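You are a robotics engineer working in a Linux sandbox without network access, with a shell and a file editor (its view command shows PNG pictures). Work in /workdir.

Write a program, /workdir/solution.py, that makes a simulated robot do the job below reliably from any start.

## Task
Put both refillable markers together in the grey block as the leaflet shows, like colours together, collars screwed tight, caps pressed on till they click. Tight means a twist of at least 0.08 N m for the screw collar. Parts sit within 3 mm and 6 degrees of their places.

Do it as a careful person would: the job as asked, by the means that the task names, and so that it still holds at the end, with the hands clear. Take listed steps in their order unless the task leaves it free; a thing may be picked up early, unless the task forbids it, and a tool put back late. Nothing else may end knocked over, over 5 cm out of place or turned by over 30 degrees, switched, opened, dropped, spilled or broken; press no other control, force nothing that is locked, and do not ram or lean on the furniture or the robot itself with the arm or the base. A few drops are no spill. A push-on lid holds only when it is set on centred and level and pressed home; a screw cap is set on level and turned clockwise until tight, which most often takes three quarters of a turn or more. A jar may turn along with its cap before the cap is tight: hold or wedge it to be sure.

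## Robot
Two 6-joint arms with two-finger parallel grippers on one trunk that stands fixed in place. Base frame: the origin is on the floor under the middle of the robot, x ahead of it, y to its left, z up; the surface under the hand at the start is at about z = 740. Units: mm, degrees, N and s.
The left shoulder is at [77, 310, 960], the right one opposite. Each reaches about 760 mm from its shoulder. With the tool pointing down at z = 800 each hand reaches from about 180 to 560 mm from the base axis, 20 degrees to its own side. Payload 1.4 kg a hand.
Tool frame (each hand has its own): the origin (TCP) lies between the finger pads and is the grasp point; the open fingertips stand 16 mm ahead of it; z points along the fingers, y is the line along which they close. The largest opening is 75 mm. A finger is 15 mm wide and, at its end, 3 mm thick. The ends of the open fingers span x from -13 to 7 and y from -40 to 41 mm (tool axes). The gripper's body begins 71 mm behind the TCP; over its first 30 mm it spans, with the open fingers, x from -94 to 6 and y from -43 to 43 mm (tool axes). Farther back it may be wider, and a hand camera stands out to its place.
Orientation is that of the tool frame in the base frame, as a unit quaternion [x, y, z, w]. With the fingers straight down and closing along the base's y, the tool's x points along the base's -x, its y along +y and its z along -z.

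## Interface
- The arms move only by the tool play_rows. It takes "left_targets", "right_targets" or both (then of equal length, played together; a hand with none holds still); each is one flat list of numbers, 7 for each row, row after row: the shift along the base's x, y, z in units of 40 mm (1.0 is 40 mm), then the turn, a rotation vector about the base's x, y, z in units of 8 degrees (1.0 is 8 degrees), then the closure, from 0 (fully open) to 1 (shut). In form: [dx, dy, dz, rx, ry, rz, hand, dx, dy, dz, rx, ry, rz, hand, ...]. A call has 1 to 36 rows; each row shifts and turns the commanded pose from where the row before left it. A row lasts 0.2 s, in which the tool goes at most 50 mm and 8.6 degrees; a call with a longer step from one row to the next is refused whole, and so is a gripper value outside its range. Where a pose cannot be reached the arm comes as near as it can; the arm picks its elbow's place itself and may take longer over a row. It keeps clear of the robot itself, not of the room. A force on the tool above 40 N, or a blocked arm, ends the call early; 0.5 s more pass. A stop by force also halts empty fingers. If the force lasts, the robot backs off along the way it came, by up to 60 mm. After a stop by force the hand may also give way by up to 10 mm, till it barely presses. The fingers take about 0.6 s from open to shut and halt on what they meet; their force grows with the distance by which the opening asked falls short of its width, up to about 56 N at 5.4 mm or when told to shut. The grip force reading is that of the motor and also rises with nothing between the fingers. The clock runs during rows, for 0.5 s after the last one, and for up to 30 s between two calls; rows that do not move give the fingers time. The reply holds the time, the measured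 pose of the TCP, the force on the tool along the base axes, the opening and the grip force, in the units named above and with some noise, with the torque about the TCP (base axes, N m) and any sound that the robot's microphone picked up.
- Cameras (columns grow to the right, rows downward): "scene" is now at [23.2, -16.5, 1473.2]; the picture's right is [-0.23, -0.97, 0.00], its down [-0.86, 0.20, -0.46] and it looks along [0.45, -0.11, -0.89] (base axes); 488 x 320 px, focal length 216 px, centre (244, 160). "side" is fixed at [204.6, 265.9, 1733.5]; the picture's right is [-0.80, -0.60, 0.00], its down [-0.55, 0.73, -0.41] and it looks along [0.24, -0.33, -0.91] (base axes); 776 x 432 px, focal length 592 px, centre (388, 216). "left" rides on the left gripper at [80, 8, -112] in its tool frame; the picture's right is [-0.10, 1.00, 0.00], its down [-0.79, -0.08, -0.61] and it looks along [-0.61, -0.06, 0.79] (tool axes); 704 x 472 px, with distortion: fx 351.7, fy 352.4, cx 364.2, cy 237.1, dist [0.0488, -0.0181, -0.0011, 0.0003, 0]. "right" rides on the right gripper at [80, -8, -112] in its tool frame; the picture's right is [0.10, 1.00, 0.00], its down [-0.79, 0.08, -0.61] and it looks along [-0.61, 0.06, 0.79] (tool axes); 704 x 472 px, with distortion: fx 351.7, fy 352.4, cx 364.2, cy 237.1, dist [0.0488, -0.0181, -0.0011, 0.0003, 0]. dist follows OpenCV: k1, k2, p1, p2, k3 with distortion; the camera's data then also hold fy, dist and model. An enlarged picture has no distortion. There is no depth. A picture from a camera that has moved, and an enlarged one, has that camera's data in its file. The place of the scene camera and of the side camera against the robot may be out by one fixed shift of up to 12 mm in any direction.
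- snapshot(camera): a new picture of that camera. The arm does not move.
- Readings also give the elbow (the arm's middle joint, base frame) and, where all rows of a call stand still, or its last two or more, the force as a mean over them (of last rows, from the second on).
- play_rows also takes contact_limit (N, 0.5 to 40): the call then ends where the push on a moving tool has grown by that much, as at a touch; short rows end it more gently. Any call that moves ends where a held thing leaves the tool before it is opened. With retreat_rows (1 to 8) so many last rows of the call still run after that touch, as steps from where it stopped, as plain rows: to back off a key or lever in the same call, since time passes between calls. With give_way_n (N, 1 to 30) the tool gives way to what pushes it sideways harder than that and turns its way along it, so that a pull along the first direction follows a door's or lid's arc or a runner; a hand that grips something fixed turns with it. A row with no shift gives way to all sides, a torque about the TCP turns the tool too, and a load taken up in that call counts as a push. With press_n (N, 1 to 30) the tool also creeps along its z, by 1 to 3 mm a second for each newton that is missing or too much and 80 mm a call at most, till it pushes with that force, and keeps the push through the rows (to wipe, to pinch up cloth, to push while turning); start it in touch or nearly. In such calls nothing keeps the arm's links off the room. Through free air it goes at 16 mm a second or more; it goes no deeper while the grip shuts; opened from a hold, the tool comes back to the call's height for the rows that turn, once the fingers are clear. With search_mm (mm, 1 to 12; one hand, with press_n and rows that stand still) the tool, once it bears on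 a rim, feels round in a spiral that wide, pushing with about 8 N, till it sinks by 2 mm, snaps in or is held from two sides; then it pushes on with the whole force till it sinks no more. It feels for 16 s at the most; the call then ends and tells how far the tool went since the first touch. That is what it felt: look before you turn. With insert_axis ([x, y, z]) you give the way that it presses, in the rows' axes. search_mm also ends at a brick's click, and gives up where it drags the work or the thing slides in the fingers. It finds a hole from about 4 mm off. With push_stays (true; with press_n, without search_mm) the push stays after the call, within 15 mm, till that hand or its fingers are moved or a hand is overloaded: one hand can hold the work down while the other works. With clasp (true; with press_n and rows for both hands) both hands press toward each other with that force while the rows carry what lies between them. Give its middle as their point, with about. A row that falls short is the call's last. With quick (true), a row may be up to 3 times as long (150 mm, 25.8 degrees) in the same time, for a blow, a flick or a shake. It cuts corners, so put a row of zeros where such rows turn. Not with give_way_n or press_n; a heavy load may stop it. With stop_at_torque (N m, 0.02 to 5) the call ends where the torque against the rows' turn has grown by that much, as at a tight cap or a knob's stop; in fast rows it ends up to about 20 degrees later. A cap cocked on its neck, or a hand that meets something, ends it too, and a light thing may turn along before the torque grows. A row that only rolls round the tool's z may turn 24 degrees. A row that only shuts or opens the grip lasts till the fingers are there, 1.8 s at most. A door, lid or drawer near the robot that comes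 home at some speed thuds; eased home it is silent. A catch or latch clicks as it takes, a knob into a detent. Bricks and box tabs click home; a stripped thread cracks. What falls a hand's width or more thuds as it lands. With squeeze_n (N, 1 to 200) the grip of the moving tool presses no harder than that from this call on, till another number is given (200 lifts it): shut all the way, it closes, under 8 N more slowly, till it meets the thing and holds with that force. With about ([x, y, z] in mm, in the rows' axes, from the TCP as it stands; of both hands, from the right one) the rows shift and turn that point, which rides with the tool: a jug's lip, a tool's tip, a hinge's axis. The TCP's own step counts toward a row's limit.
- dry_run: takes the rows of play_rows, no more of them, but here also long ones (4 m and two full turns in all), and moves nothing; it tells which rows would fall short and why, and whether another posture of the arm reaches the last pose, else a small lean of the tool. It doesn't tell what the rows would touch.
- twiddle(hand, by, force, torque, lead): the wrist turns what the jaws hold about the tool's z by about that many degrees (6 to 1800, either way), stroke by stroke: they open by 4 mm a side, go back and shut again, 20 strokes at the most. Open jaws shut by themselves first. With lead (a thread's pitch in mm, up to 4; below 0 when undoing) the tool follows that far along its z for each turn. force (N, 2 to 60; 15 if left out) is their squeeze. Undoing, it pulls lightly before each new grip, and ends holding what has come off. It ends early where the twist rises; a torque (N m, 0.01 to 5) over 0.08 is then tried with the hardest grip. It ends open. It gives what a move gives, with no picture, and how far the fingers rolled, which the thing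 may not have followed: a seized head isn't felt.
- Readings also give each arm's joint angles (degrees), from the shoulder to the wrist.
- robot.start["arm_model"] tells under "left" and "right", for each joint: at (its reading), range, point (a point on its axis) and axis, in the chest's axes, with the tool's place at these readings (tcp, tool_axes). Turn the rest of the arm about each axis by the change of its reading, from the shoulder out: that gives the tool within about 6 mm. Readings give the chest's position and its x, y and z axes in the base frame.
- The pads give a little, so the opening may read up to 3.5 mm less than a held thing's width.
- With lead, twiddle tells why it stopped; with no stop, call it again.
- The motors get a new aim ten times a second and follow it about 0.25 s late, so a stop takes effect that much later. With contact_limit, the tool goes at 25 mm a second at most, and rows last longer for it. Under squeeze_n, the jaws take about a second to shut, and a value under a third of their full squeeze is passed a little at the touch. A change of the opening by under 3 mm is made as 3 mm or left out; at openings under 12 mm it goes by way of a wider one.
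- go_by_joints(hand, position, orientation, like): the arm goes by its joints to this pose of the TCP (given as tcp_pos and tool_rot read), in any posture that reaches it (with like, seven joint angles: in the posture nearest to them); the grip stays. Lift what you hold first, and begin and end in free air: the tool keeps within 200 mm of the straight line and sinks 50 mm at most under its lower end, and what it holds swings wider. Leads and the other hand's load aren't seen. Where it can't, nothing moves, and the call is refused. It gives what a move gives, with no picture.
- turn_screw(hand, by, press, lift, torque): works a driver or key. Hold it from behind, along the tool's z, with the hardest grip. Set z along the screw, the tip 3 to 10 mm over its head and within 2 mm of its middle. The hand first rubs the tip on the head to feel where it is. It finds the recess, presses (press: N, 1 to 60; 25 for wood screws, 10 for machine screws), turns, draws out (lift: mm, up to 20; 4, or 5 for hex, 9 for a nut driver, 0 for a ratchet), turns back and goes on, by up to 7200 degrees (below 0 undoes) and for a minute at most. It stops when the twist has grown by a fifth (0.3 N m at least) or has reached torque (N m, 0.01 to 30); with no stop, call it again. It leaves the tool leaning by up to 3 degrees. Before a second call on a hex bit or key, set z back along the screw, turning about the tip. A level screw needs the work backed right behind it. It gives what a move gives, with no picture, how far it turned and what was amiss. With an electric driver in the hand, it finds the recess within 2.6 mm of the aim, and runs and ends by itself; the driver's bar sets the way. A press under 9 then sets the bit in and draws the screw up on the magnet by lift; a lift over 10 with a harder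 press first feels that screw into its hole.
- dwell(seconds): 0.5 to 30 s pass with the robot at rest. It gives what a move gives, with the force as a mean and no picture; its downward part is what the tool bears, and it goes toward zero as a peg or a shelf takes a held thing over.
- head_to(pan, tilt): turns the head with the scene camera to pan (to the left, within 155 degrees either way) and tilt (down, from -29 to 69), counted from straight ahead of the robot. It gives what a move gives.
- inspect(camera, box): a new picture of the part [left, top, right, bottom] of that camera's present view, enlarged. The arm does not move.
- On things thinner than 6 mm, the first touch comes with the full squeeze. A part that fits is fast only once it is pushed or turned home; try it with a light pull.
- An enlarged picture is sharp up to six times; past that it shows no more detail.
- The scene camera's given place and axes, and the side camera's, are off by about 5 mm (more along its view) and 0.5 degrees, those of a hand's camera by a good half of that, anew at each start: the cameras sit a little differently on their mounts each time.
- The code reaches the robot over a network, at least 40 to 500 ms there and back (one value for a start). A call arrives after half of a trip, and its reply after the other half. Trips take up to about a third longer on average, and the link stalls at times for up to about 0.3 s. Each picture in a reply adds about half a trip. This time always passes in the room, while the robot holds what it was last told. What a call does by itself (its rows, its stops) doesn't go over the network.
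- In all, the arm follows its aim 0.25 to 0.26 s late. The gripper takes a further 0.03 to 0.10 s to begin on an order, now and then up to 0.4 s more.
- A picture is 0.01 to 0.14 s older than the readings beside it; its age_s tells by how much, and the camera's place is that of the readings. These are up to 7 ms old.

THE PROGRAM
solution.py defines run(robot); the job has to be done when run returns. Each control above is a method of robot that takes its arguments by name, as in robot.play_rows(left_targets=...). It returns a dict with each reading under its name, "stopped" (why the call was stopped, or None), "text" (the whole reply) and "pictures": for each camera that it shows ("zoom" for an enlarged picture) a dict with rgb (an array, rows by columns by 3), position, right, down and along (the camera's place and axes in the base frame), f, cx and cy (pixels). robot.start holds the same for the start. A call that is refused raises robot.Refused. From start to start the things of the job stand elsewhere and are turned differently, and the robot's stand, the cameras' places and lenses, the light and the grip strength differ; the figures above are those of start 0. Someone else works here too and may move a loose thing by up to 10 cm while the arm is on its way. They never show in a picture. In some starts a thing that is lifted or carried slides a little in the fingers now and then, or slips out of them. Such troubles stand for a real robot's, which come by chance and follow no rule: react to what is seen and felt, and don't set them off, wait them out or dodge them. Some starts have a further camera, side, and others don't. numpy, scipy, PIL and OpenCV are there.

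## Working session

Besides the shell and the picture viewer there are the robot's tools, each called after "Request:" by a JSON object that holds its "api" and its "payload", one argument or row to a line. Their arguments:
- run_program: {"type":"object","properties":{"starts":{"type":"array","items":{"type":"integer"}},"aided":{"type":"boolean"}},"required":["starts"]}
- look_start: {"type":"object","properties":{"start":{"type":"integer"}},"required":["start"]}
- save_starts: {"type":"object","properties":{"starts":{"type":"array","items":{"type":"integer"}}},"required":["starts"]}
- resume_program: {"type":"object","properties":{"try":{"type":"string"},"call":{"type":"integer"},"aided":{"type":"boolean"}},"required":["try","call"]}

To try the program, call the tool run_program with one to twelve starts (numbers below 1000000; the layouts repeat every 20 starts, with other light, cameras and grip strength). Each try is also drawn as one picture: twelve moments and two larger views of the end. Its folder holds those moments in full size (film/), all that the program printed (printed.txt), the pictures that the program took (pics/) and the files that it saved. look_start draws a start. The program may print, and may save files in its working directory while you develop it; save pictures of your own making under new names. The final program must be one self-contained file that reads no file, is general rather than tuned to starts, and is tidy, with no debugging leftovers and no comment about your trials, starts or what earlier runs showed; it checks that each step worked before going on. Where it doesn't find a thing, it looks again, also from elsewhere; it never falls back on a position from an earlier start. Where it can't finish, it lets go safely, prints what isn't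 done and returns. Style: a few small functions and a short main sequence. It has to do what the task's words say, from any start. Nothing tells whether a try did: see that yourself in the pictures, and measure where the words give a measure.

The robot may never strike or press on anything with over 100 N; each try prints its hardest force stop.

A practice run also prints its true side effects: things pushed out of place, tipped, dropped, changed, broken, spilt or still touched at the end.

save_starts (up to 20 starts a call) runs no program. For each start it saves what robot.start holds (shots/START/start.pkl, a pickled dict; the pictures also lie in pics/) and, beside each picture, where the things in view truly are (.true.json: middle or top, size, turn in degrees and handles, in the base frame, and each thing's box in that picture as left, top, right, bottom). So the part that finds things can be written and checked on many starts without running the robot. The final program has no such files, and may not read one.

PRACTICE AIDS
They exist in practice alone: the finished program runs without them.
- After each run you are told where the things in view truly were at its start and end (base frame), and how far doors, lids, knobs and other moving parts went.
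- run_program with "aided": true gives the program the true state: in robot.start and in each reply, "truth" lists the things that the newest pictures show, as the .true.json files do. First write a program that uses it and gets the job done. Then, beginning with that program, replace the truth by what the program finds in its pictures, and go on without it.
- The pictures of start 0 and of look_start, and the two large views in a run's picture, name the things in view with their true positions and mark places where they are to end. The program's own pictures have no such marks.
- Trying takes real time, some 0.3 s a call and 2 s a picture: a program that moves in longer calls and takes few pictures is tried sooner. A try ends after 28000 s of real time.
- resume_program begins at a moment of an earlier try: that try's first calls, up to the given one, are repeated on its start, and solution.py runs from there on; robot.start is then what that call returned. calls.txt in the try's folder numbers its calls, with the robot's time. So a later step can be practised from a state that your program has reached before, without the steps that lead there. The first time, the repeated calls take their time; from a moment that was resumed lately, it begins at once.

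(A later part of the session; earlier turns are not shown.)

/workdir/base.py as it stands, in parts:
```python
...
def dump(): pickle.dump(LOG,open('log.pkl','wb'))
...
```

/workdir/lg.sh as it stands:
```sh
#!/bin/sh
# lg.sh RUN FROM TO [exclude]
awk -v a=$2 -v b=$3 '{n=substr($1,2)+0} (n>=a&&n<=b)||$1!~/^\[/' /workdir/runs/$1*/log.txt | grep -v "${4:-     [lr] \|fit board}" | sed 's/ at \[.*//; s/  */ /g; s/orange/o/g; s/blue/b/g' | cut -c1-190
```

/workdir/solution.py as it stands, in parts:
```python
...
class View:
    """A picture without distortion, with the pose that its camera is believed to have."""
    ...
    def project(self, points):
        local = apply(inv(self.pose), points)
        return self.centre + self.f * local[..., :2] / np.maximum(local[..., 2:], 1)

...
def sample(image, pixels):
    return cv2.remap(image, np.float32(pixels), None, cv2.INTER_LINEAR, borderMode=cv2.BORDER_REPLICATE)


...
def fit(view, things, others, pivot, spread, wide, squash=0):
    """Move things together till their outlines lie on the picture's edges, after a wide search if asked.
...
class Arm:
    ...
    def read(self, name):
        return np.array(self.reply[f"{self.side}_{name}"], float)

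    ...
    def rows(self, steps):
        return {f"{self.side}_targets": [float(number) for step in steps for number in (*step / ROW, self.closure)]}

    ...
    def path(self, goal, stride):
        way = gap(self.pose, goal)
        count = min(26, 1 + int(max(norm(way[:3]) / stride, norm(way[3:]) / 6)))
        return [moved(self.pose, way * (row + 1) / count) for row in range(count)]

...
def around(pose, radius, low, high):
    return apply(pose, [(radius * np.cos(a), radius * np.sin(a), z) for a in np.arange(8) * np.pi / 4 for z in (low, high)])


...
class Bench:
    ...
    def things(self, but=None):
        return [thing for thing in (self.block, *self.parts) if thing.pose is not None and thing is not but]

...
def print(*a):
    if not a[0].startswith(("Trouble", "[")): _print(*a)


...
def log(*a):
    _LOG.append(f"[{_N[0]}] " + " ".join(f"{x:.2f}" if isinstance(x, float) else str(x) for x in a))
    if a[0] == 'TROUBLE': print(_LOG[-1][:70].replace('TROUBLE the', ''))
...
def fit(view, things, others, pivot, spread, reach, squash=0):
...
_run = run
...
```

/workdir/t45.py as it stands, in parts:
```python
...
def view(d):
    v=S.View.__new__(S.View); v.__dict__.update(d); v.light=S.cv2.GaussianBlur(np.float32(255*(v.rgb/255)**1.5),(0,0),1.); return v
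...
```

```bash
cd /workdir && cat src/c_arm.py src/z_dev.py src/x7.py; cat fin.py mk.sh ed.py
```

```text
# ---------------------------------------------------------------- arms

# The block is out of reach of upright fingers, so they lean. A hand's pose is that of an upright
# frame on the axis of what it pinches, level with the lowest corner of the fingertips.
TOOL = frame((-3.5, 0, 17.5), (0, 148, 0))
ROW = np.array([40, 40, 40, 8, 8, 8])
ARRIVAL = [(0, 5, 5), (0, 5, 5), (0, 3, 3), (0, 1.5, 2), (0, 0, 1), (0, -1, 0), (0, -1.5, -.7)]
RUB = [(-1, 1.5, 0), (-2, 2, 0), (-3, 0, 0), (-4, -2, -1), (-5, -1, -2), (-5, 1, -2), (-3, 0, -2), (-1, 0, -1)]
# Likely sizes of a reading's errors: the joints' play, offset, sag and coupling, the camera's mount, the board's place.
ERRORS = np.array([.15] + [.08] * 5 + [2] * 6 + [1] * 6 + [.02] * 36 + [3] * 3 + [.4] * 3 + [10] * 3)


class Arm:
    """An arm that learns from its camera how far it truly is from its readings."""

    def __init__(self, robot, side):
        self.robot, self.side, self.reply = robot, side, robot.start
        self.sign = 1 if side == "left" else -1
        self.model, self.chest = robot.start["arm_model"][side], robot.start["chest position"]
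        self.usual = np.array([20. * self.sign, 35, 0, 85, 30, 90, -10 * self.sign])
        self.aim, self.closure, self.clicked = self.read_tool(), 0, False
        self.errors, self.doubt = 0 * ERRORS, np.diag(ERRORS ** 2)
        self.camera = View(robot.start["pictures"][side])
        self.mount, self.jaws = inv(self.aim) @ self.camera.read, np.eye(4)
        self.load, self.hold = None, None
        self.note(self.aim)

    def read(self, name):
        return np.array(self.reply[f"{self.side}_{name}"], float)

    def read_tool(self):
        return frame(self.read("tcp_pos"), Rotation.from_quat(self.read("tool_rot")).as_rotvec(degrees=True))

    def chain(self, joints):
        """The tool's pose at these joint angles, with a point and the axis of each joint."""
        link, points, axes = frame(self.chest), [], []
        for point, axis, angle in zip(np.array(self.model["point"]), np.array(self.model["axis"]), joints - self.model["at"]):
            points.append(apply(link, point))
            axes.append(link[:3, :3] @ axis)
            link = link @ frame(point, axis * angle) @ frame(-point)
        tool = frame(self.model["tcp"], Rotation.from_matrix(np.transpose(self.model["tool_axes"])).as_rotvec(degrees=True))
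        return link @ tool, np.array(points), np.array(axes)

    def posture(self, tool, joints):
        """The joint angles, starting from these, that bring the tool to a pose, and how each joint moves it there."""
        for _ in range(15):
            reached, points, axes = self.chain(joints)
            slopes = np.vstack([np.radians(np.cross(axes, reached[:3, 3] - points)).T, axes.T])
            change = solve(slopes.T @ slopes + .02 * np.eye(len(joints)), slopes.T @ gap(reached, tool))
            joints = joints + change / max(1, abs(change).max() / 20)
            if abs(change).max() < .05:
                break
        return joints, slopes

    def effects(self, tool):
        """How each of the errors shifts and turns a tool that is read at this pose."""
        joints, slopes = self.posture(tool, self.read("joint angles"))
        bends, slopes = (joints - self.usual)[slopes.any(0)], slopes[:, slopes.any(0)]
        return np.hstack([slopes, slopes, slopes * slopes[2] / 7, np.kron(bends, slopes), np.kron(np.eye(2), tool[:3, :3]), np.eye(6, 3)])

    def learn(self, view, points, normals):
        """Correct the errors by a view whose pose is known from these edges, unless that is too unlikely: a Kalman step."""
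        self.errors[:6], self.doubt[:6], self.doubt[:, :6] = 0, 0, np.diag(ERRORS ** 2)[:, :6]
        slopes = view.slopes(lambda step: apply(moved(self.tool, step) @ inv(self.tool), points), normals, 6)
        effects, noise = self.effects(self.tool), np.diag(np.square([.2] * 3 + [.06] * 3)) + 2 * inv(slopes.T @ slopes + 1e-4 * np.eye(6))
        weight, news = inv(effects @ self.doubt @ effects.T + noise), gap(self.tool, view.pose @ inv(self.mount)) - effects @ self.errors
        likely = news @ weight @ news < 13 ** 2
        log("learn", float(np.sqrt(news @ weight @ news)), len(points))
        if likely:
            gain = self.doubt @ effects.T @ weight
            self.errors, self.doubt = self.errors + gain @ news, self.doubt - gain @ effects @ self.doubt
        self.note(self.tool)
        return likely

    def note(self, tool):
        """Take in a new reading of the tool's pose."""
        self.tool, believed = tool, moved(tool, self.effects(tool) @ self.errors)
        self.pose, self.camera.pose = believed @ self.jaws @ inv(TOOL), believed @ self.mount
        if self.load:
            self.load.pose = self.pose @ self.hold

    def fingers(self):
        return [Thing(finger_pair(piece, self.read("opening")), self.pose @ TOOL, .7) for piece in (FINGERTIP, SHANK)]

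    def eye(self, pose):
        return (pose @ TOOL @ self.mount)[:3, 3]

    def facing(self, pose):
        """An upright pose at that place, turned as suits this arm."""
        x, y, _ = pose[:3, 3] - self.chest - self.model["point"][0]
        return upright(pose, np.degrees(np.arctan2(y, x)) - 10 * self.sign)

    def look(self, points=None):
        """A picture from the hand's camera, enlarged about these points if any are given."""
        box = [0, 0, *map(int, self.camera.size)] if points is None else self.camera.box(points)
        view = View(self.robot.inspect(camera=self.side, box=box)["pictures"]["zoom"])
        self.note(view.read @ inv(self.mount))
        view.pose = self.camera.pose
        return view

    def rows(self, steps):
        return {f"{self.side}_targets": [float(number) for step in steps for number in (*step / ROW, self.closure)]}

    def play(self, steps, **options):
        """Play one row for each step. Returns why the arm was stopped, if it was."""
        self.reply = self.robot.play_rows(**self.rows(steps), **options)
        self.clicked |= any(sound in (self.reply.get("heard") or "") for sound in ("snap", "click"))
        self.note(self.read_tool())
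        if self.reply["stopped"]:
            self.aim = self.tool
        return self.reply["stopped"]

    def aim_for(self, pose):
        """What the tool has to read for the hand to be at this pose."""
        wanted = tool = pose @ TOOL @ inv(self.jaws)
        for _ in range(3):
            tool = moved(wanted, -self.effects(tool) @ self.errors)
        return tool

    def reaches(self, pose):
        return "in reach" in self.robot.dry_run(**self.rows([gap(self.aim, self.aim_for(pose))]))["text"]

    def follow(self, path, **options):
        """Lead the hand through these poses, one row each after the first."""
        aims = [self.aim, *map(self.aim_for, path)]
        self.aim, (first, *steps) = aims[-1], [gap(a, b) for a, b in zip(aims, aims[1:])]
        rows = 1 + int(max(norm(first[:3]) / 48, norm(first[3:]) / 8.4))
        return self.play([first / rows] * rows + steps, **options)

    def path(self, goal, stride):
        way = gap(self.pose, goal)
        count = min(26, 1 + int(max(norm(way[:3]) / stride, norm(way[3:]) / 6)))
        return [moved(self.pose, way * (row + 1) / count) for row in range(count)]

    def go(self, goal, stride=25, then=()):
        if self.follow([*self.path(goal, stride), *then]):
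            raise Trouble(f"the {self.side} arm was stopped")
        if self.load and not self.holds(self.load):
            raise Trouble(f"the {self.load.name} has slipped")

    def fly(self, goal):
        """Move through free air, where a large miss means that the command is not where it was thought to be."""
        for _ in range(3):
            self.go(goal)
            if norm(gap(self.aim, self.tool)) < 4.5:
                return
            self.aim = self.tool

    def settle(self, goal, stride=12, arrival=ARRIVAL):
        """Arrive always from the same side, so that play and friction act alike, and allow for the miss next time."""
        first, *rest = [goal @ frame((x, self.sign * y, z)) for x, y, z in (*arrival, (0, 0, 0))]
        self.go(first, stride, rest)
        self.aim = moved(self.aim, .45 * gap(goal, self.pose))

    def grip(self, opening, squeeze=20):
        self.closure = 1 - opening / 75
        if self.play([np.zeros(6)] * 2, squeeze_n=squeeze):
            self.play([np.zeros(6)] * 3)

    def holds(self, part):
        return self.read("opening") > part.kind.width / 2 and self.read("grasp_force") > .8


# ================= development only
import pickle as _pk, traceback as _tb, os as _os, sys as _sys
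np.set_printoptions(suppress=True, precision=2, linewidth=220)
_LOG, _N, _ROWS = [], [0], []
def log(*a):
    _LOG.append(f"[{_N[0]}] " + " ".join(f"{x:.2f}" if isinstance(x, float) else str(x) for x in a))
    if a[0] == 'TROUBLE': print(_LOG[-1][:70].replace('TROUBLE the', ''))
_fit = fit
_K = [0]
def fit(view, things, others, pivot, spread, reach, squash=0):
    q, P = _fit(view, things, others, pivot, spread, reach, squash); M = P[0] @ inv(things[0].pose)
    name = getattr(things[0], 'name', 'board' if things[0].solids is BOARD else 'thing').replace(' ', '_') + ('+' if len(things) > 1 else '')
    log("  far" if reach else "  fit", name, "q", float(q), "d", gap(np.eye(4), inv(pivot) @ M @ pivot), "at", (M @ pivot)[:3, 3])
    keep = view.__dict__.get('_last') == name and reach and view._near is not None and q < view._near + .1 / len(things) * (view._near > .65)
    view._near = None if reach else q
    if DRAW and not keep:
        tr = [Thing(t.solids, p) for t, p in zip(things, P)]
        im = view.__dict__.setdefault('_im', view.rgb[..., ::-1].copy())
        if view.__dict__.get('_last') == name: im[:] = view.rgb[..., ::-1]
        view._last = name
        for p in view.outline(tr, [o for o in others if o not in things] + tr)[1]:
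            cv2.circle(im, tuple(int(c) for c in p * 16), 12, (255, 0, 255) if q > .55 else (0, 0, 255), -1, 16, 4)
        cv2.imwrite(f"o{_N[0]:03d}.jpg", im)
    return q, P
class _Robot:
    def __init__(s, r): s._r = r; s.start = r.start; s.Refused = r.Refused; _ROWS.append((0, 'start', {}, dict(r.start)))
    def __getattr__(s, n):
        def call(**k):
            r = getattr(s._r, n)(**k); _N[0] += 1
            for h in ('left', 'right'):
                if n == 'dry_run' and h + '_targets' in k: log('    dry', r['text'][:160].replace('\n', ' | '))
                elif h + '_targets' in k:
                    rows = np.reshape(k[h + '_targets'], (-1, 7))
                    snd = [l for l in r['text'].split('\n') if l and not l.startswith(('left', 'right', 'time', 'chest', 'head'))]
                    log("    ", h[0], len(rows), (rows[:, :6].sum(0) * ROW).round(1), {a: b for a, b in k.items() if 'targets' not in a} or '', 't', r['time'], 'F', r[h + '_wrist_force'], 'M', r[h + '_moment'], 'op', r[h + '_opening'], r[h + '_grasp_force'], r['stopped'] or '', snd or '')
                    _ROWS.append((_N[0], h, k, {a: b for a, b in r.items() if a != 'pictures'}))
            if r.get('truth'): _ROWS.append((_N[0], 'truth', k, r['truth']))
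            return r
        return call
_run = run
DRAW = True
def run(robot):
    try: _run(_Robot(robot))
    except Exception:
        log(_tb.format_exc()); print(_tb.format_exc()[-500:])
    open('log.txt', 'w').write('\n'.join(_LOG) + '\n'); _pk.dump(_ROWS, open('rows.pkl', 'wb'))

def save(bench, **more):
    if more:
        pack = lambda v: {k: x for k, x in v.__dict__.items() if k in ('rgb', 'f', 'size', 'centre', 'pose', 'read')} if isinstance(v, View) else v
        more['others'] = [(getattr(o, 'name', None), o.pose) for o in more['others']]
        return _pk.dump({k: pack(v) for k, v in more.items()}, open(f'made{_N[0]}.pkl', 'wb'))
    arms = [{k: v for k, v in a.__dict__.items() if k in ('aim', 'closure', 'usual', 'clicked', 'errors', 'doubt', 'mount', 'jaws', 'hold', 'model', 'chest')} | dict(load=a.load and a.load.name, cam={k: v for k, v in a.camera.__dict__.items() if k in ('f', 'size', 'centre')}) for a in bench.arms.values()]
    st = dict(arms=arms, board=bench.board.pose, block=bench.block.pose, parts=[(p.pose, p.placed, p.done) for p in bench.parts], head={k: v for k, v in bench.head.__dict__.items() if k in ('f', 'size', 'centre', 'pose', 'read')}, n=_N[0])
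    _pk.dump(st, open(f'state{_N[0]}.pkl', 'wb')); log('saved')
def restore(robot, blob):
    import base64
    st = _pk.loads(base64.b64decode(blob)); b = Bench.__new__(Bench); b.robot = robot; _N[0] = st['n']
    b.board, b.block = Thing(BOARD, st['board']), Thing(BLOCK, st['block'])
    b.parts = [Part(colour, noun) for noun in KINDS for colour in POCKETS]
    for p, v in zip(b.parts, st['parts']): p.pose, p.placed, p.done = v
    b.head = View.__new__(View); b.head.__dict__.update(st['head']); b.arms = {}
    for side, d in zip(('left', 'right'), st['arms']):
        a = Arm.__new__(Arm); a.__dict__.update(d); a.robot, a.side, a.reply, a.sign = robot, side, robot.start, 1 if side == 'left' else -1
        if side + '_tcp_pos' not in a.reply: a.reply = robot.dwell(seconds=.5)
        a.camera = View.__new__(View); a.camera.__dict__.update(d['cam']); a.load = next((p for p in b.parts if p.name == d['load']), None)
        a.note(a.read_tool()); b.arms['orange' if side == 'left' else 'blue'] = a
    return b


_travel, _install, _todo, _rnd = travel, install, set(), [None]
CHANCE = dict(barrel=.4, ball=.3, valve=.6, ring=.6, collar=.8, nib=1, cap=1)


def travel(bench, arm, goal):
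    part = arm.load
    if not part or part.name not in _todo:
        return _travel(bench, arm, goal)
    _todo.discard(part.name); rnd = _rnd[0]
    if rnd.uniform() < .2:
        _travel(bench, arm, goal); bench.sight(arm)
        arm.go(up(-rnd.uniform(0, 10)) @ frame(rnd.normal(0, 1.2, 3)) @ goal)
        arm.grip(part.kind.width + 6)
        log("DROP", part.name, "over", arm.pose[:3, 3])
        raise Trouble("d")
    beyond = max(arm.pose[0, 3], goal[0, 3]) + 105
    tops = [p.surround(0)[:, 2].max() for p in bench.things(but=part)[1:] if p.pose[0, 3] < beyond]
    height = max([TABLE_Z + 50, *tops]) + 15 + arm.pose[2, 3] - part.surround(0)[:, 2].min()
    top, rise = up(max(0, height - arm.pose[2, 3])) @ arm.pose, rnd.uniform() < .55
    if not rise: arm.fly(top)
    way = gap(arm.pose, top if rise else up(max(0, height - goal[2, 3])) @ goal); n = 2 + int(max(norm(way[:3]) / 25, norm(way[3:]) / 6)); k = rnd.integers(0, n - 1)
    rows = [float(x) for i in range(min(n, k + 2)) for x in (*way / n / ROW, arm.closure if i < k else 1 - (part.kind.width + 6) / 75)]
    arm.reply = bench.robot.play_rows(**{f"{arm.side}_targets": rows}); arm.note(arm.read_tool()); arm.aim = arm.tool
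    log("DROP", part.name, rise, arm.pose[:3, 3])
    raise Trouble("d")


def install(bench, part):
    if _rnd[0] is None: _rnd[0] = np.random.default_rng(int(bench.robot.start["pictures"]["scene"]["rgb"].sum()) % 9999 + SEED)
    forced, n0 = _rnd[0].uniform() < CHANCE[part.noun], _N[0]
    if forced: _todo.add(part.name)
    _install(bench, part)
    log("RESULT", part.name, forced, part.done, n0, _N[0])
    if not part.done: _print("FAILED", part.name, forced, n0, _N[0])


SEED = 0
_print = print
def print(*a):
    if not a[0].startswith(("Trouble", "[")): _print(*a)
"""builds the clean solution.py from src/"""
import re
s=''.join(open(f'/workdir/src/{n}.py').read() for n in ('a_shapes','b_vision','c_arm','d_task'))
s=''.join(l for l in s.splitlines(True) if not re.search(r'(?<![\w.])(log|save)\(',l))
open('/workdir/solution.py','w').write(s); compile(s,'s','exec'); print(len(s.splitlines()),'lines, widest',max(map(len,s.splitlines())))
#!/bin/sh
# mk.sh [extra.py [state.pkl]]
cd /workdir; cat src/a_shapes.py src/b_vision.py src/c_arm.py src/d_*.py > core.py; cat core.py $1 src/z_dev.py > solution.py
[ -n "$2" ] && echo "BLOB = '$(base64 -w0 $2)'" >> solution.py
python3 chk.py
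def sub(p,*pairs):
    s=open(p).read()
    for a,b in pairs:
        if isinstance(a,tuple): i=s.index(a[0]); j=s.index(a[1],i) if a[1] else len(s); s=s[:i]+b+s[j:]
        else:
            assert s.count(a)==1,a; s=s.replace(a,b)
    open(p,'w').write(s)
```

```bash
cd /workdir && sed -n 296,326p src/d_task.py; cat rs.sh lt.py t45.py; ls; ls runs 2>/dev/null | tail -20
```

```text
    for _, hand in sorted(options, key=lambda option: option[0] + clashes(bench, arm, part, option[1])):
        log("grasp", part.name, float(_), clashes(bench, arm, part, hand), gap(np.eye(4), inv(usual_grasp(arm, part)) @ hand))
        if arm.reaches(hand) and arm.reaches(up(30) @ hand):
            return hand
    raise Trouble(f"the {part.name} is out of reach")


def usual_grasp(arm, part):
    return arm.facing(part.pose) @ up(part.kind.hold)


def grasps(bench, arm, part):
    """Poses of the hand for taking a part across its axis, each with how awkward it is for what follows."""
    usual, seat, height = usual_grasp(arm, part), bench.seat(part), part.kind.height
    askew = (yaw_of(inv(usual) @ part.pose @ inv(seat) @ arm.facing(seat)) + 45) % 90 - 45 if part.twist else 0
    for turn in () if part.lies() else TURNS:
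        yield abs(turn) / 100, usual @ spin(askew - np.clip(askew, -22, 22) + turn)
    best = min(max(22, part.kind.hold + 3.5), height - 5)
    for along, lean, side, flip in product({best, 5, height - 5}, (-30, 0, 15, 30, 45), (0, -18, 18, -35, 35), (1, -1)):
        z = (usual @ frame(turn=(side, -lean, 0)))[:3, :3] @ DOWN
        y = flip * np.cross(z, part.pose[:3, 2])
        if norm(y) > .2:
            pads = part.pose @ up(along)
            pads[:3, :3] = np.transpose([np.cross(y, z) / norm(y), y / norm(y), z])
            hand = pads @ frame((-2, 0, part.radius / 4 - 14)) @ inv(TOOL)
            slant, turn = slant_of(inv(hand) @ part.pose), abs(yaw_of(inv(usual) @ hand))
            if turn < 115 and -173 < slant < 107:
                yield 20 + abs(slant) / 6 + turn / 20 + abs(side) / 6 + 10 * (along != best), hand


def lookouts(arm, area, line):
#!/bin/sh
for d in /workdir/runs/$1_start*; do echo "== ${d##*start}"; grep -h -E "RESULT|DROP|Trouble [^d]|Error" $d/log.txt | grep -v "RESULT.* False True" | sed -E 's/Trouble the //; s/orange/o/; s/blue/b/; s/\.[0-9]* *([] ])/\1/g; s/RESULT (. [a-z]+) (True|False) (True|False).*/=\3/' | sed "s/is not where it was/lost/" | cut -c1-90 | tr '\n' ';'; echo; done
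cat /workdir/runs/$1_start*/log.txt | grep RESULT | awk '$5=="True"{n++; ok+=($6=="True")} END{print ok"/"n}'
"""lt.py RUN FROM TO noun : compact log merged with the truth"""
import sys,glob,pickle,re,numpy as np
d=glob.glob(f'/workdir/runs/{sys.argv[1]}*')[0]; a,b,noun=int(sys.argv[2]),int(sys.argv[3]),sys.argv[4]
ev=[]; last={}
for n,h,k,r in pickle.load(open(d+'/rows.pkl','rb')):
    if h=='truth' and n<=b:
        for t in r:
            if noun in t['name']:
                v=np.r_[t['centre'],t.get('tilt',0)/3]
                if all(abs(v-w).max()>2.5 for w in last.values()):
                    last[len(last)]=v
                    if n>=a and (v[2]<800 or len(sys.argv)>5): ev.append((n,0,'T(%d,%d,%d %d°)'%(*t['centre'],t.get('tilt',0))))
num=lambda s:[float(x) for x in re.findall(r'-?\d+\.?\d*',s)]
for l in open(d+'/log.txt'):
    m=re.match(r'\[(\d+)\] +(\S+) (.*)',l)
    if not m or not a<=int(m[1])<=b: continue
    n,w,r=int(m[1]),m[2],m[3]; x=num(r)
    if w=='survey' and noun in r and x[0]>{"ball":.3,"valve":.29,"ring":.52}.get(noun,.41): s='sv%.2f(%d,%d %d°)'%(x[0],x[1],x[2],x[4])
    elif w=='made': s='MADE@%d %.2f(%d,%d,%.1f yaw%d %d°)'%(n,*x[:4],np.degrees(np.arctan2(x[5],x[4])),np.degrees(np.arccos(x[6])))
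    elif w=='grasp':
        if abs(x[4])>=0 and ev and ev[-1][2].startswith('g['): ev.pop()
        s='g[%d+%d r%d,%d,%d]'%(x[0],x[1],*x[5:8])
    elif w=='pick': s='p(%.1f,%.1f,%.1f)'%tuple(x)
    elif w=='grip': s='GRIP@%d %.1f/%dN'%(n,*x)
    elif w=='down': s='down %d>%d'%(x[0],x[1])
    elif w=='Trouble': s='TROUBLE@%d %s\n'%(n,r[-22:])
    elif w=='DROP': s='DROP'
    elif w in'lr' and 'stopped' in r: s='STOP '+r.split('hand): ')[1][:50]
    else: continue
    ev.append((n,1,s))
print(' '.join(s for _,_,s in sorted(ev,key=lambda e:e[:2])))
"""offline make_out on dumps, against the truth: t45.py RUNGLOB [n ...]"""
import sys,glob,pickle,numpy as np,time,os,functools
import solution as S
S.DRAW=False
from multiprocessing import Pool
def view(d):
    v=S.View.__new__(S.View); v.__dict__.update(d); v.light=S.cv2.GaussianBlur(np.float32(255*(v.rgb/255)**1.5),(0,0),1.); return v
@functools.cache
def rows(d): return [(n,r) for n,h,k,r in pickle.load(open(d+'/rows.pkl','rb')) if h=='truth']
def one(f):
    m=pickle.load(open(f,'rb')); part=S.Part(*m['part'].split()); part.pose=m['area'].copy(); n=int(f.split('made')[1][:-4])
    others=[]
    for i,(nm,p) in enumerate(m['others']):
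        if nm or i==0: o=S.Part(*nm.split()) if nm else S.Thing(S.BLOCK); o.pose=p; others.append(o)
    board=m.get('board',others[0].pose)
    pics=[view(m.get(k,m[k.strip('2')])) for k in('wide','close','wide2','close2')]
    class A:
        look=lambda s,p=0:pics.pop(0); eye=lambda s,p:np.zeros(3); pose=0
    class B:
        ground=lambda s,*a:m['area'][:3,3]; sight=lambda s,a:0; things=lambda s,but:others; over_seat=lambda s,p:False
        obstacles=lambda s,p:[S.Thing(S.RACKS,board,.5),*others]
    B.board=S.Thing([],board)
    S.choose=lambda *a:np.eye(4); S.travel=lambda *a:0; S.save=lambda *a,**k:0; S._LOG.clear(); t=time.time()
    try: S.make_out(B(),A(),part); ok=True
    except S.Trouble: ok=False
    off=board[:3,3]-(540,0,750)
    T=[x for k,r in rows(os.path.dirname(f)) if n-2<=k<=n for x in r if part.noun in x['name']]
    tr=min(T,key=lambda x:np.linalg.norm((x['centre']+off-m['area'][:3,3])[:2]),default=None)
    there=tr and abs((tr['centre']+off-m['area'][:3,3])[:2]).max()<27
    good=(ok and np.linalg.norm(part.middle()-off-tr['centre'])<6 and min(abs(S.tilt_of(part.pose)-x) for x in [tr.get('tilt',0)]+[180-tr.get('tilt',0)]*(part.noun=='ring'))<8) if there else not ok
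    return good,time.time()-t,f[-20:-4]+' '+[l for l in S._LOG if 'made' in l][-1][9:].split('[')[0]+(f" err {(part.middle()-off-tr['centre']).round()} tilt {S.tilt_of(part.pose):.0f}/{tr.get('tilt',0)}" if there else ' not there'),[l for l in S._LOG if 'guess' in l]
fs=[f for f in sorted(glob.glob(f'/workdir/runs/{sys.argv[1]}*/made*.pkl')) if len(sys.argv)<3 or f.split('made')[1][:-4] in sys.argv[2:]]
with Pool(os.cpu_count()) as p: R=p.map(one,fs,1)
for g,t,r,gs in R:
    if not g or len(sys.argv)>2: print(g,r)
    if len(sys.argv)>2: print('\n'.join(sorted(gs,reverse=True)[:3]))
print(sum(bool(r[0]) for r in R),'/',len(R),'mean s',np.mean([r[1] for r in R]).round())
bak
base.py
chk.py
core.py
ed.py
ev.py
fin.py
fm.py
geo.py
hd.py
keep
kin.py
lg.sh
lq.sh
lt.py
md.py
mk.sh
mont.py
n1.pkl
n2.pkl
o0
o1
ov.py
ph.py
pics
pm.py
rec.py
rec0.pkl
rec1.pkl
reg.pkl
replay.py
rs.sh
runs
s1.pkl
s2.pkl
shape.py
shots
sn.py
solution.py
src
st.py
st2.py
start0
t1.py
t1.txt
t10.py
t11.py
t12.py
t13.py
t14.py
t15.py
t16.py
t17.py
t18.py
t19.py
t2.py
t20.py
t21.py
t22.py
t23.py
t24.py
t25.py
t26.py
t27.py
t28.py
t29.py
t3.py
t30.py
t31.py
t32.py
t33.py
t34.py
t35.py
t36.py
t37.py
t38.py
t39.py
t4.py
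t40.py
t41.py
t42.py
t43.py
t44.py
t45.py
t5.py
t6.py
t7.py
t8.py
t9.py
ta.txt
tb.txt
tc.txt
tr.py
vis.py
035_start107
035_start112
035_start118
035_start136
036_start101
036_start104
037_start101
037_start104
037_start107
037_start112
038_start101
038_start104
038_start107
038_start112
039_start101
039_start104
039_start107
039_start112
039_start118
039_start136
```

```bash
cd /workdir && sed -n 282,297p src/d_task.py; cat replay.py; ls bak; ls runs | tr '\n' ' '; nproc; ls runs/039_start136/pics | head -5; du -sh runs; df -h . | tail -1
```

```text
def clashes(bench, arm, part, hand):
    """How much is in the way of the gripper, the camera and its view of a part, or has been at a pose like this."""
    eye = arm.eye(hand)
    gripper = [apply(hand @ TOOL, gripper_points(part.kind.width + spare)) for spare in (0, 16)]
    points = np.vstack([*gripper, eye + list(product((-20, 0, 20), repeat=3))])
    others, middle = bench.obstacles(part), part.middle()
    touches = sum(thing.hides(points, eye - 1e4 * DOWN, 1.5).sum() for thing in others)
    touches += sum(points[:, 2] < bench.ground(middle, DOWN)[2] - 2)
    hidden = eye[0] < OWN_FRONT or any(thing.hides([middle], eye, 5) for thing in bench.things(but=part))
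    return 10 * np.sqrt(touches) + 25 * hidden + 50 * sum(norm(gap(hand, failed)) < 15 for failed in part.failed)


def choose(bench, arm, part, options):
    """The least awkward and least hindered of some poses of the hand that is in reach."""
    for _, hand in sorted(options, key=lambda option: option[0] + clashes(bench, arm, part, option[1])):
        log("grasp", part.name, float(_), clashes(bench, arm, part, hand), gap(np.eye(4), inv(usual_grasp(arm, part)) @ hand))
"""replay.py RUN... : re-runs a try's own solution.py on its recorded replies and stores a snapshot of the state at each picture"""
import sys,glob,pickle,json,os,re,numpy as np,types
from PIL import Image
def load(f):
    d=json.load(open(f[:-4]+'.json')); d['rgb']=np.array(Image.open(f).convert('RGB')); return d
def replay(d):
    src=open(d+'/solution.py').read(); m=types.ModuleType('m'); exec(src,m.__dict__); m.DRAW=False; m.save=lambda b:None
    n=int(d.split('start')[-1]); R=pickle.load(open(d+'/rows.pkl','rb'))
    plays={r[0]:r[3] for r in R if r[1]!='truth'}; truths={r[0]:r[3] for r in R if r[1]=='truth'}
    pics=[f for f in sorted(glob.glob(d+'/pics/*.png'),key=lambda f:int(os.path.basename(f).split('_')[0])) if '/000_' not in f]
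    snaps=[]; B=[]
    init=m.Bench.__init__
    def i2(s,r): B.append(s); init(s,r)
    m.Bench.__init__=i2
    class Fake:
        start=pickle.load(open(f'shots/{n}/start.pkl','rb')); Refused=RuntimeError; k=0
        def play_rows(s,**k): s.k+=1; return plays[s.k]
        def head_to(s,**k): s.k+=1; return {}
        def snapshot(s,camera): s.k+=1; return {'pictures':{camera:load(pics.pop(0))}}
        def inspect(s,camera,box): s.k+=1; s.f=pics.pop(0); return {'pictures':{'zoom':load(s.f)}}
    F=Fake(); look=m.Arm.look
    def l2(a,points=None):
        v=look(a,points); b=B[0]; fr=sys._getframe(1); p=fr.f_locals.get('part')
        snaps.append(dict(n=F.k,file=F.f,side=a.side,by=fr.f_code.co_name,by2=fr.f_back.f_code.co_name,part=p and p.name,cam=v.pose,hand=a.pose,tool=a.tool,mount=a.mount,jaws=a.jaws,errors=a.errors.copy(),joints=a.read('joint angles'),opening=float(a.read('opening')),load=a.load and a.load.name,
            board=b.board.pose,parts={p.name:(p.pose,p.placed) for p in b.parts},truth=truths.get(F.k)))
        return v
    m.Arm.look=l2
    try: m._run(F)
    except Exception as e: print(d,'ended',F.k,repr(e))
    pickle.dump(snaps,open(d+'/snaps.pkl','wb'))
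if __name__=='__main__':
    import io,contextlib
    for d in sorted(sum((glob.glob(f'runs/{a}*') for a in sys.argv[1:]),[])):
        o=io.StringIO()
        with contextlib.redirect_stdout(o): replay(d)
        print(d,[l for l in o.getvalue().split('\n') if 'ended' in l])
a_shapes.py
b_vision.py
c_arm.py
d_task.py
final_032.py
src_029
src_031
src_034
src_036
src_038
002_start3 003_start3 004_start10 004_start3 004_start8 005_start3 006_start3 007_start3 007_start8 008_start3 009_start3 010_start3 011_start3 012_start3 013_start3 014_start25 014_start3 015_start25 016_start25 017_start25 018_start25 019_start25 020_start100 020_start101 020_start102 020_start103 021_start104 021_start105 021_start106 021_start107 021_start108 021_start109 021_start110 021_start111 021_start112 021_start113 023_start106 023_start109 023_start110 023_start113 024_start107 024_start109 024_start113 024_start114 024_start115 024_start116 024_start117 024_start118 024_start119 024_start120 025_start109 025_start116 025_start121 025_start122 025_start123 025_start124 025_start125 025_start126 026_start116 026_start121 026_start124 027_start115 027_start118 027_start121 027_start125 028_start101 028_start116 028_start122 028_start124 028_start126 029_start100 029_start102 029_start103 029_start104 029_start105 029_start108 030_start100 030_start102 030_start103 030_start105 030_start108 030_start110 031_start103 031_start114 032_start127 032_start128 032_start129 032_start130 032_start131 032_start132 032_start133 032_start134 032_start135 032_start136 033_start101 033_start104 033_start107 033_start112 033_start118 033_start136 034_start101 035_start101 035_start104 035_start107 035_start112 035_start118 035_start136 036_start101 036_start104 037_start101 037_start104 037_start107 037_start112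 038_start101 038_start104 038_start107 038_start112 039_start101 039_start104 039_start107 039_start112 039_start118 039_start136 2
000_left.json
000_left.png
000_right.json
000_right.png
000_scene.json
7.4G	runs
/dev/vda        252G  9.4G   72G  12% /
```

```bash
cd /workdir && cat > rp2.py <<'EOF'
"""rp2.py RUN... : replays a try and keeps each fit of a lone ring"""
import sys,glob,pickle,json,os,re,numpy as np,types,io,contextlib
from PIL import Image
from multiprocessing import Pool
def load(f):
    d=json.load(open(f[:-4]+'.json')); d['rgb']=np.array(Image.open(f).convert('RGB')); return d
class End(BaseException): pass
def replay(d):
    m=types.ModuleType('m'); exec(open(d+'/solution.py').read(),m.__dict__); m.DRAW=False; m.save=lambda *a,**k:None
    R=pickle.load(open(d+'/rows.pkl','rb'))
    plays={r[0]:r[3] for r in R if r[1]!='truth'}; truths={r[0]:r[3] for r in R if r[1]=='truth'}
    dry={int(x[1]):x[2] for x in re.finditer(r'\[(\d+)\] +dry (.*)',open(d+'/log.txt').read())}
    pics=[f for f in sorted(glob.glob(d+'/pics/*.png'),key=lambda f:int(os.path.basename(f).split('_')[0])) if '/000_' not in f]
    class Fake:
        start=plays[0]; Refused=RuntimeError; k=0
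        def play_rows(s,**k): s.k+=1; return plays[s.k]
        def dry_run(s,**k): s.k+=1; return {'text':dry[s.k]}
        def head_to(s,**k): s.k+=1; return {}
        def snapshot(s,camera): s.k+=1; return {'pictures':{camera:load(pics.pop(0))}}
        def inspect(s,camera,box): s.k+=1; s.f=pics.pop(0); return {'pictures':{'zoom':load(s.f)}}
    F=Fake(); fit=m.fit; out=[]
    def f2(view,things,*a,**k):
        q,P=fit(view,things,*a,**k); t=things[0]
        if getattr(t,'noun','')=='collar': raise End
        if len(things)==1 and t.solids is m.RING and q>.5:
            out.append(dict(n=F.k,file=F.f,cam=view.pose,pose=P[0],q=q,placed=getattr(t,'placed',None),name=getattr(t,'name',None),by=[sys._getframe(i).f_code.co_name for i in (2,3)],truth=[x for x in truths.get(F.k,[]) if 'ring' in x['name']],rgb=view.rgb if not hasattr(t,'noun') else None,f=view.f,centre=view.centre))
        return q,P
    m.fit=f2
    try:
        with contextlib.redirect_stdout(io.StringIO()): m._run(F)
    except End: pass
    except Exception as e: print(d,'ended',F.k,repr(e))
    pickle.dump(out,open(d+'/rings.pkl','wb')); print(d,F.k,len(out),flush=True)
if __name__=='__main__':
    with Pool(2) as p: p.map(replay,sorted(sum((glob.glob(f'runs/{a}*') for a in sys.argv[1:]),[])),1)
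EOF
OMP_NUM_THREADS=1 timeout 560 python3 rp2.py 039 030 031
```

```text
runs/030_start102 ended 6 IndexError('pop from empty list')
runs/030_start102 6 0
runs/030_start100 ended 6 IndexError('pop from empty list')
runs/030_start100 6 0
runs/030_start103 ended 6 IndexError('pop from empty list')
runs/030_start103 6 0
runs/030_start105 ended 6 IndexError('pop from empty list')
runs/030_start105 6 0
runs/030_start108 ended 6 IndexError('pop from empty list')
runs/030_start108 6 0
runs/030_start110 ended 6 IndexError('pop from empty list')
runs/030_start110 6 0
runs/031_start103 308 22
runs/031_start114 343 26
runs/039_start104 617 33
runs/039_start101 857 91
runs/039_start107 862 132
runs/039_start112 600 35
runs/039_start118 535 11
runs/039_start136 696 6
```

```bash
cd /workdir && for r in 020 021 023 024 025 026 027 028 029 033 035 037 038; do echo -n "$r: "; for d in runs/${r}_*; do echo -n "$(ls $d/pics | wc -l) "; done; echo; done
cat > t46.py <<'EOF'
import glob,pickle,numpy as np,json,cv2
import solution as S
from rp2 import load
for f in sorted(glob.glob('runs/*/rings.pkl')):
    seen={}
    for r in pickle.load(open(f,'rb')):
        if r['by'][1] in('measure',) and r['q']>.55: seen[r['n']]=r
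    o=[]
    for n,r in seen.items():
        v=S.View(load(r['file']),r['cam'])
        px=v.project(S.around(r['pose'],9,3,7))
        rgb=cv2.blur(v.rgb,(5,5))+5.
        val=S.sample(np.float32(rgb),px[None])[0]
        ref=np.percentile(rgb[...,1],75)
        mx=np.sort(val.max(1)/ref); ch=np.sort(np.ptp(val,axis=1))
        o.append('%d%s q%.2f m%.2f c%d'%(n,'P' if r['placed'] else '',r['q'],mx[6],ch[6]))
    print(f[5:17],' | '.join(o))
EOF
python3 t46.py
```

```text
020: 0 0 0 0 
021: 0 0 0 0 0 0 0 0 0 0 
023: 0 0 0 0 
024: 0 0 0 0 0 0 0 0 0 0 
025: 0 0 0 0 0 0 0 0 
026: 0 0 0 
027: 0 0 0 0 
028: 0 0 0 0 0 
029: 0 0 0 0 0 0 
033: 478 412 608 746 562 620 
035: 54 54 54 54 54 54 
037: 70 220 92 70 
038: 708 954 578 1212 
030_start100 
030_start102 
030_start103 
030_start105 
030_start108 
030_start110 
031_start103 
031_start114 
039_start101 
039_start104 
039_start107 
039_start112 
039_start118 
039_start136 ls: cannot access 'runs/020_start100/pics': No such file or directory
ls: cannot access 'runs/020_start101/pics': No such file or directory
ls: cannot access 'runs/020_start102/pics': No such file or directory
ls: cannot access 'runs/020_start103/pics': No such file or directory
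ls: cannot access 'runs/021_start104/pics': No such file or directory
ls: cannot access 'runs/021_start105/pics': No such file or directory
ls: cannot access 'runs/021_start106/pics': No such file or directory
ls: cannot access 'runs/021_start107/pics': No such file or directory
ls: cannot access 'runs/021_start108/pics': No such file or directory
ls: cannot access 'runs/021_start109/pics': No such file or directory
ls: cannot access 'runs/021_start110/pics': No such file or directory
ls: cannot access 'runs/021_start111/pics': No such file or directory
ls: cannot access 'runs/021_start112/pics': No such file or directory
ls: cannot access 'runs/021_start113/pics': No such file or directory
ls: cannot access 'runs/023_start106/pics': No such file or directory
ls: cannot access 'runs/023_start109/pics': No such file or directory
ls: cannot access 'runs/023_start110/pics': No such file or directory
ls: cannot access 'runs/023_start113/pics': No such file or directory
ls: cannot access 'runs/024_start107/pics': No such file or directory
ls: cannot access 'runs/024_start109/pics': No such file or directory
ls: cannot access 'runs/024_start113/pics': No such file or directory
ls: cannot access 'runs/024_start114/pics': No such file or directory
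ls: cannot access 'runs/024_start115/pics': No such file or directory
ls: cannot access 'runs/024_start116/pics': No such file or directory
ls: cannot access 'runs/024_start117/pics': No such file or directory
ls: cannot access 'runs/024_start118/pics': No such file or directory
ls: cannot access 'runs/024_start119/pics': No such file or directory
ls: cannot access 'runs/024_start120/pics': No such file or directory
ls: cannot access 'runs/025_start109/pics': No such file or directory
ls: cannot access 'runs/025_start116/pics': No such file or directory
ls: cannot access 'runs/025_start121/pics': No such file or directory
ls: cannot access 'runs/025_start122/pics': No such file or directory
ls: cannot access 'runs/025_start123/pics': No such file or directory
ls: cannot access 'runs/025_start124/pics': No such file or directory
ls: cannot access 'runs/025_start125/pics': No such file or directory
ls: cannot access 'runs/025_start126/pics': No such file or directory
ls: cannot access 'runs/026_start116/pics': No such file or directory
ls: cannot access 'runs/026_start121/pics': No such file or directory
ls: cannot access 'runs/026_start124/pics': No such file or directory
ls: cannot access 'runs/027_start115/pics': No such file or directory
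ls: cannot access 'runs/027_start118/pics': No such file or directory
ls: cannot access 'runs/027_start121/pics': No such file or directory
ls: cannot access 'runs/027_start125/pics': No such file or directory
ls: cannot access 'runs/028_start101/pics': No such file or directory
ls: cannot access 'runs/028_start116/pics': No such file or directory
ls: cannot access 'runs/028_start122/pics': No such file or directory
ls: cannot access 'runs/028_start124/pics': No such file or directory
ls: cannot access 'runs/028_start126/pics': No such file or directory
ls: cannot access 'runs/029_start100/pics': No such file or directory
ls: cannot access 'runs/029_start102/pics': No such file or directory
ls: cannot access 'runs/029_start103/pics': No such file or directory
ls: cannot access 'runs/029_start104/pics': No such file or directory
ls: cannot access 'runs/029_start105/pics': No such file or directory
ls: cannot access 'runs/029_start108/pics': No such file or directory
```

```bash
cd /workdir && sed -i "s/r\['by'\]\[1\] in('measure',)/r['by'][0]=='measure' and r['by'][1]!='see_held'/" t46.py && python3 t46.py 2>&1 | grep -v "^030"
```

```text
031_start103 245 q1.00 m0.24 c7 | 247 q0.95 m0.17 c8 | 268P q0.85 m0.21 c9 | 278 q0.98 m0.21 c4 | 280 q0.93 m0.16 c5 | 298P q0.84 m0.24 c4
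031_start114 269 q1.00 m0.24 c1 | 271 q0.95 m0.17 c3 | 273 q0.97 m0.20 c3 | 295P q0.84 m0.22 c4 | 305 q0.99 m0.20 c2 | 307 q0.94 m0.19 c2 | 309 q0.99 m0.18 c2 | 333P q0.99 m0.26 c1
039_start101 487 q1.00 m0.23 c13 | 489 q0.95 m0.19 c13 | 491 q0.94 m0.20 c12 | 521 q1.00 m0.22 c12 | 523 q0.94 m0.20 c12 | 543P q0.62 m0.29 c9 | 555 q0.99 m0.18 c5 | 557 q0.86 m0.15 c4 | 559 q0.91 m0.15 c4 | 602 q0.74 m0.68 c44 | 604 q0.60 m0.62 c29 | 606 q0.80 m0.68 c57 | 608 q0.80 m0.66 c63 | 610 q0.78 m0.65 c51 | 705 q1.00 m0.28 c4 | 707 q0.94 m0.47 c3 | 766 q0.79 m0.25 c2 | 768 q0.70 m0.29 c2 | 823 q0.71 m0.32 c2 | 825 q0.63 m0.34 c5 | 827 q0.62 m0.38 c6
039_start104 510 q0.95 m0.26 c3 | 512 q0.93 m0.19 c4 | 514 q0.96 m0.19 c5 | 544 q0.99 m0.26 c3 | 546 q0.97 m0.17 c6 | 548 q0.96 m0.19 c4 | 550 q0.96 m0.18 c5 | 569P q0.83 m0.20 c4 | 581 q0.98 m0.23 c6 | 583 q0.93 m0.19 c5 | 585 q0.86 m0.15 c4 | 587 q0.90 m0.19 c6 | 604P q0.85 m0.33 c5 | 605P q0.85 m0.33 c5
039_start107 510 q0.99 m0.23 c1 | 512 q0.90 m0.16 c0 | 514 q0.93 m0.17 c1 | 545 q0.99 m0.23 c1 | 547 q0.96 m0.15 c1 | 583 q0.90 m0.30 c5 | 585 q0.97 m0.16 c3 | 606P q0.95 m0.19 c1 | 618 q1.00 m0.20 c2 | 620 q0.99 m0.14 c2 | 622 q1.00 m0.15 c1 | 668 q1.00 m0.35 c2 | 670 q1.00 m0.36 c1 | 672 q1.00 m0.36 c1 | 717 q0.84 m0.17 c1 | 719 q0.64 m0.29 c1 | 756 q0.90 m0.17 c1 | 758 q0.80 m0.26 c1 | 792 q1.00 m0.35 c3 | 794 q0.93 m0.44 c3 | 830 q0.98 m0.22 c3 | 832 q0.85 m0.22 c2 | 850P q0.92 m0.25 c1
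039_start112 303 q1.00 m0.23 c2 | 305 q0.89 m0.18 c3 | 336 q0.65 m0.89 c86 | 562 q1.00 m0.21 c2 | 564 q0.86 m0.10 c1 | 566 q0.96 m0.16 c2 | 568 q1.00 m0.13 c1 | 588P q0.89 m0.29 c4
039_start118 501 q1.00 m0.21 c2 | 503 q0.90 m0.16 c2 | 523P q0.90 m0.21 c2
039_start136 663 q0.98 m0.25 c1 | 665 q0.94 m0.18 c3 | 683P q0.63 m0.67 c45 | 684P q0.62 m0.67 c45
```

```bash
cd /workdir && ./lg.sh 039_start104 664 700 "far|learn" | cut -c1-190 | head -70; grep -h -i "slipped\|Trouble" runs/032_*/printed.txt | sort | uniq -c
```

```text
[664] fit o_collar q 0.83 d [-0.01 0.02 -0.02 -0. 0. -0. ]
[664] hold [ -0.74 0.09 -0.04 0.31 0.04 135.74]
[664] fit o_barrel+ q 0.82 d [ 0.12 0.24 0.01 -0.05 0.03 -0. ]
[664] far o_barrel+ q 0.83 d [ 0.21 0.41 0.06 -0.49 0.1 -0. ]
[664] joint o collar [-0.8 1.04 96.14 0.21 0.26 97.14]
[664] line o collar [ 1.26 -0.71 2.36 0.05 -0.29 0.18]
[665] l 8 [ 0.5 -0.2 1. 0. -0.2 0.1] t 930.50 F [1.6, -0.6, 0.2] M [0.0, 0.03, -0.01] op 26.60 22.20 
[666] fit o_collar q 0.83 d [ 0.02 0. 0.02 0.02 0.02 -0. ]
[666] hold [ -0.72 0.09 -0.02 0.35 0.04 135.74]
[666] fit o_barrel+ q 0.84 d [-0.17 -0.19 0.04 -0.06 0.05 -0. ]
[666] far o_barrel+ q 0.84 d [-0.01 -0.11 -0. -0.53 0.14 -0. ]
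[666] joint o collar [-0.23 0.55 97.67 0.15 -0.02 97.53]
[666] line o collar [ 0.68 -0.22 0.83 -0.1 -0.08 -0.24]
[667] l 8 [ 0.1 -0.1 0.4 -0.1 -0. -0.1] t 933.80 F [-1.1, 0.2, -0.7] M [0.02, 0.0, 0.03] op 26.60 21.40 
[668] fit o_collar q 0.83 d [ 0.02 0.01 -0.02 0. -0.01 -0. ]
[668] far o_collar q 0.83 d [ 0.02 0.02 -0.02 0. -0. -0. ]
[668] hold [ -0.71 0.1 -0.04 0.34 0.03 135.74]
[668] fit o_barrel+ q 0.82 d [-0.09 0.25 -0.12 -0.05 0.04 -0. ]
[668] far o_barrel+ q 0.83 d [ 0.12 0.31 -0.25 -0.55 0.13 -0. ]
[668] joint o collar [ 0.61 0.58 98.46 0.04 -0.08 97.6 ]
[668] line o collar [-0.16 -0.26 0.04 -0.08 0.02 -0.29]
[669] l 4 [-0.2 0. -7. -0.1 -0. -0.1] t 936.50 F [0.8, 0.0, 1.2] M [-0.01, 0.0, -0.05] op 26.60 22.00 
[670] fit o_collar q 0.84 d [-0.02 -0.01 -0. 0.01 -0.02 0. ]
[670] hold [ -0.72 0.09 -0.04 0.32 0.01 135.74]
[670] fit o_barrel+ q 0.77 d [-0.39 -0.17 -0.11 -0.05 0.05 -0. ]
[670] far o_barrel+ q 0.82 d [-0.02 -0.26 -0.45 -0.51 0.25 -0. ]
[670] joint o collar [ 1.03 0.21 94.68 -0.2 -0.14 97.57]
[670] rub o collar
[671] l 10 [-0.3 -0.1 -1.6 -0.1 0.1 -0.1] t 940.30 F [-3.8, 1.9, -0.3] M [0.0, -0.04, -0.01] op 26.60 22.20 
[672] fit o_collar q 0.85 d [-0. -0.01 0.01 0.01 -0.01 0. ]
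[672] hold [ -0.72 0.08 -0.03 0.31 -0.01 135.74]
[672] fit o_barrel+ q 0.69 d [ 0.48 0.26 0.24 -0. 0.05 0. ]
[672] far o_barrel+ q 0.62 d [ 0.4 0.64 -0.84 -0.66 0.12 0. ]
[672] joint o collar [ 0.31 -0.11 92.15 -0.25 -0.24 97.08]
[673] l 6 [ -0.2 -0. -10.2 -0.1 0.2 0.1] t 943.20 F [1.6, -0.2, 6.2] M [0.06, 0.04, 0.01] op 26.60 21.40 
[674] fit o_collar q 0.83 d [ 0.09 0. -0.02 -0.02 0.01 -0. ]
[674] hold [ -0.63 0.08 -0.05 0.32 0.02 135.74]
[674] fit o_barrel+ q 0.66 d [ 0.6 0.52 0.17 0.01 0.02 -0. ]
[674] far o_barrel+ q 0.83 d [ 1.69 -0.05 -0.27 -0.49 0.34 0. ]
[674] joint o collar [ 2.71 -2.48 86.47 -1.65 -0.19 97. ]
[674] rub o collar
[675] l 12 [-0.2 0.9 -2.4 0.3 0.5 0.2] t 947.40 F [-4.9, 2.1, 5.3] M [0.02, 0.01, -0.03] op 26.60 22.20 
[676] fit o_collar q 0.85 d [-0.03 0. 0.02 0.01 0.18 -0. ]
[676] hold [ -0.67 0.08 -0.03 0.53 0.09 135.74]
[676] fit o_barrel+ q 0.80 d [-0.98 0.62 -0.69 -0.06 0.1 -0. ]
[676] far o_barrel+ q 0.84 d [-0.96 0.71 -0.71 -0.27 0.33 -0. ]
[676] joint o collar [ 2.41 -2.15 85.97 -0.38 0.39 97.24]
[676] rub o collar
[676] TROUBLE the o collar caught 81.50
[677] l 9 [-1.5 2.3 14.6 0.1 -0. 0.1] t 950.90 F [-2.1, 1.0, -0.8] M [-0.03, 0.0, -0.03] op 26.60 21.70 
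[678] fit o_collar q 0.84 d [-0.09 0.01 0. 0. 0.02 -0. ]
[678] hold [ -0.77 0.09 -0.03 0.56 0.1 135.74]
[678] fit o_barrel+ q 0.47 d [-0.81 -0.06 -0.43 -0.06 0.03 0. ]
[678] far o_barrel+ q 0.68 d [-0.75 0.04 -0.62 -0.95 0.41 0. ]
[678] joint o collar [-1.71 1.91 94.6 0.99 0.47 97.27]
[678] line o collar [ 1.62 -1.14 3.9 -0.26 -0.93 0.13]
[679] l 8 [ 0.2 -0.5 1.4 -0.2 -0.5 0. ] t 954.30 F [5.9, -3.3, 2.0] M [0.01, 0.09, -0.03] op 26.60 21.80 
[680] fit o_collar q 0.83 d [ 0.02 -0.02 -0.02 0.01 0.14 0. ]
[680] hold [ -0.76 0.07 -0.05 0.73 0.15 135.74]
[680] fit o_barrel+ q 0.39 d [-0.69 -1.38 0.27 -0.07 0.06 -0. ]
[680] far o_barrel+ q 0.72 d [-0.52 -2.36 2.13 0.97 -0.05 0. ]
[680] joint o collar [ 2.2 3.02 96.61 -0.25 -0.02 97.64]
[680] line o collar [-2.28 -2.28 1.89 0.13 0.18 -0.48]
[681] l 8 [-1.4 -2.2 1.9 -0. 0.1 -0.3] t 957.70 F [-2.6, 2.6, 0.6] M [-0.01, -0.04, -0.02] op 26.60 21.90 
[682] fit o_collar q 0.83 d [-0.02 0.01 0.01 0.01 -0.01 -0. ]
[682] far o_collar q 0.83 d [-0.05 0.02 0.01 0.03 -0. -0. ]
[682] hold [ -0.78 0.08 -0.05 0.73 0.13 135.74]
[682] fit o_barrel+ q 0.81 d [ 0.48 1.58 -0.43 0. 0.03 0. ]
[682] far o_barrel+ q 0.83 d [ 0.53 1.73 -0.4 -0.16 0.17 -0. ]
[682] joint o collar [-1.58 0.66 96.93 0.33 0.13 97.23]
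      2 Trouble: the blue cap does not go in
      2 Trouble: the blue cap is not where it was
      1 Trouble: the blue collar has slipped
      1 Trouble: the blue marker is not where it was
      3 Trouble: the left arm was stopped
      1 Trouble: the orange ring does not go in
      3 Trouble: the right arm was stopped
```

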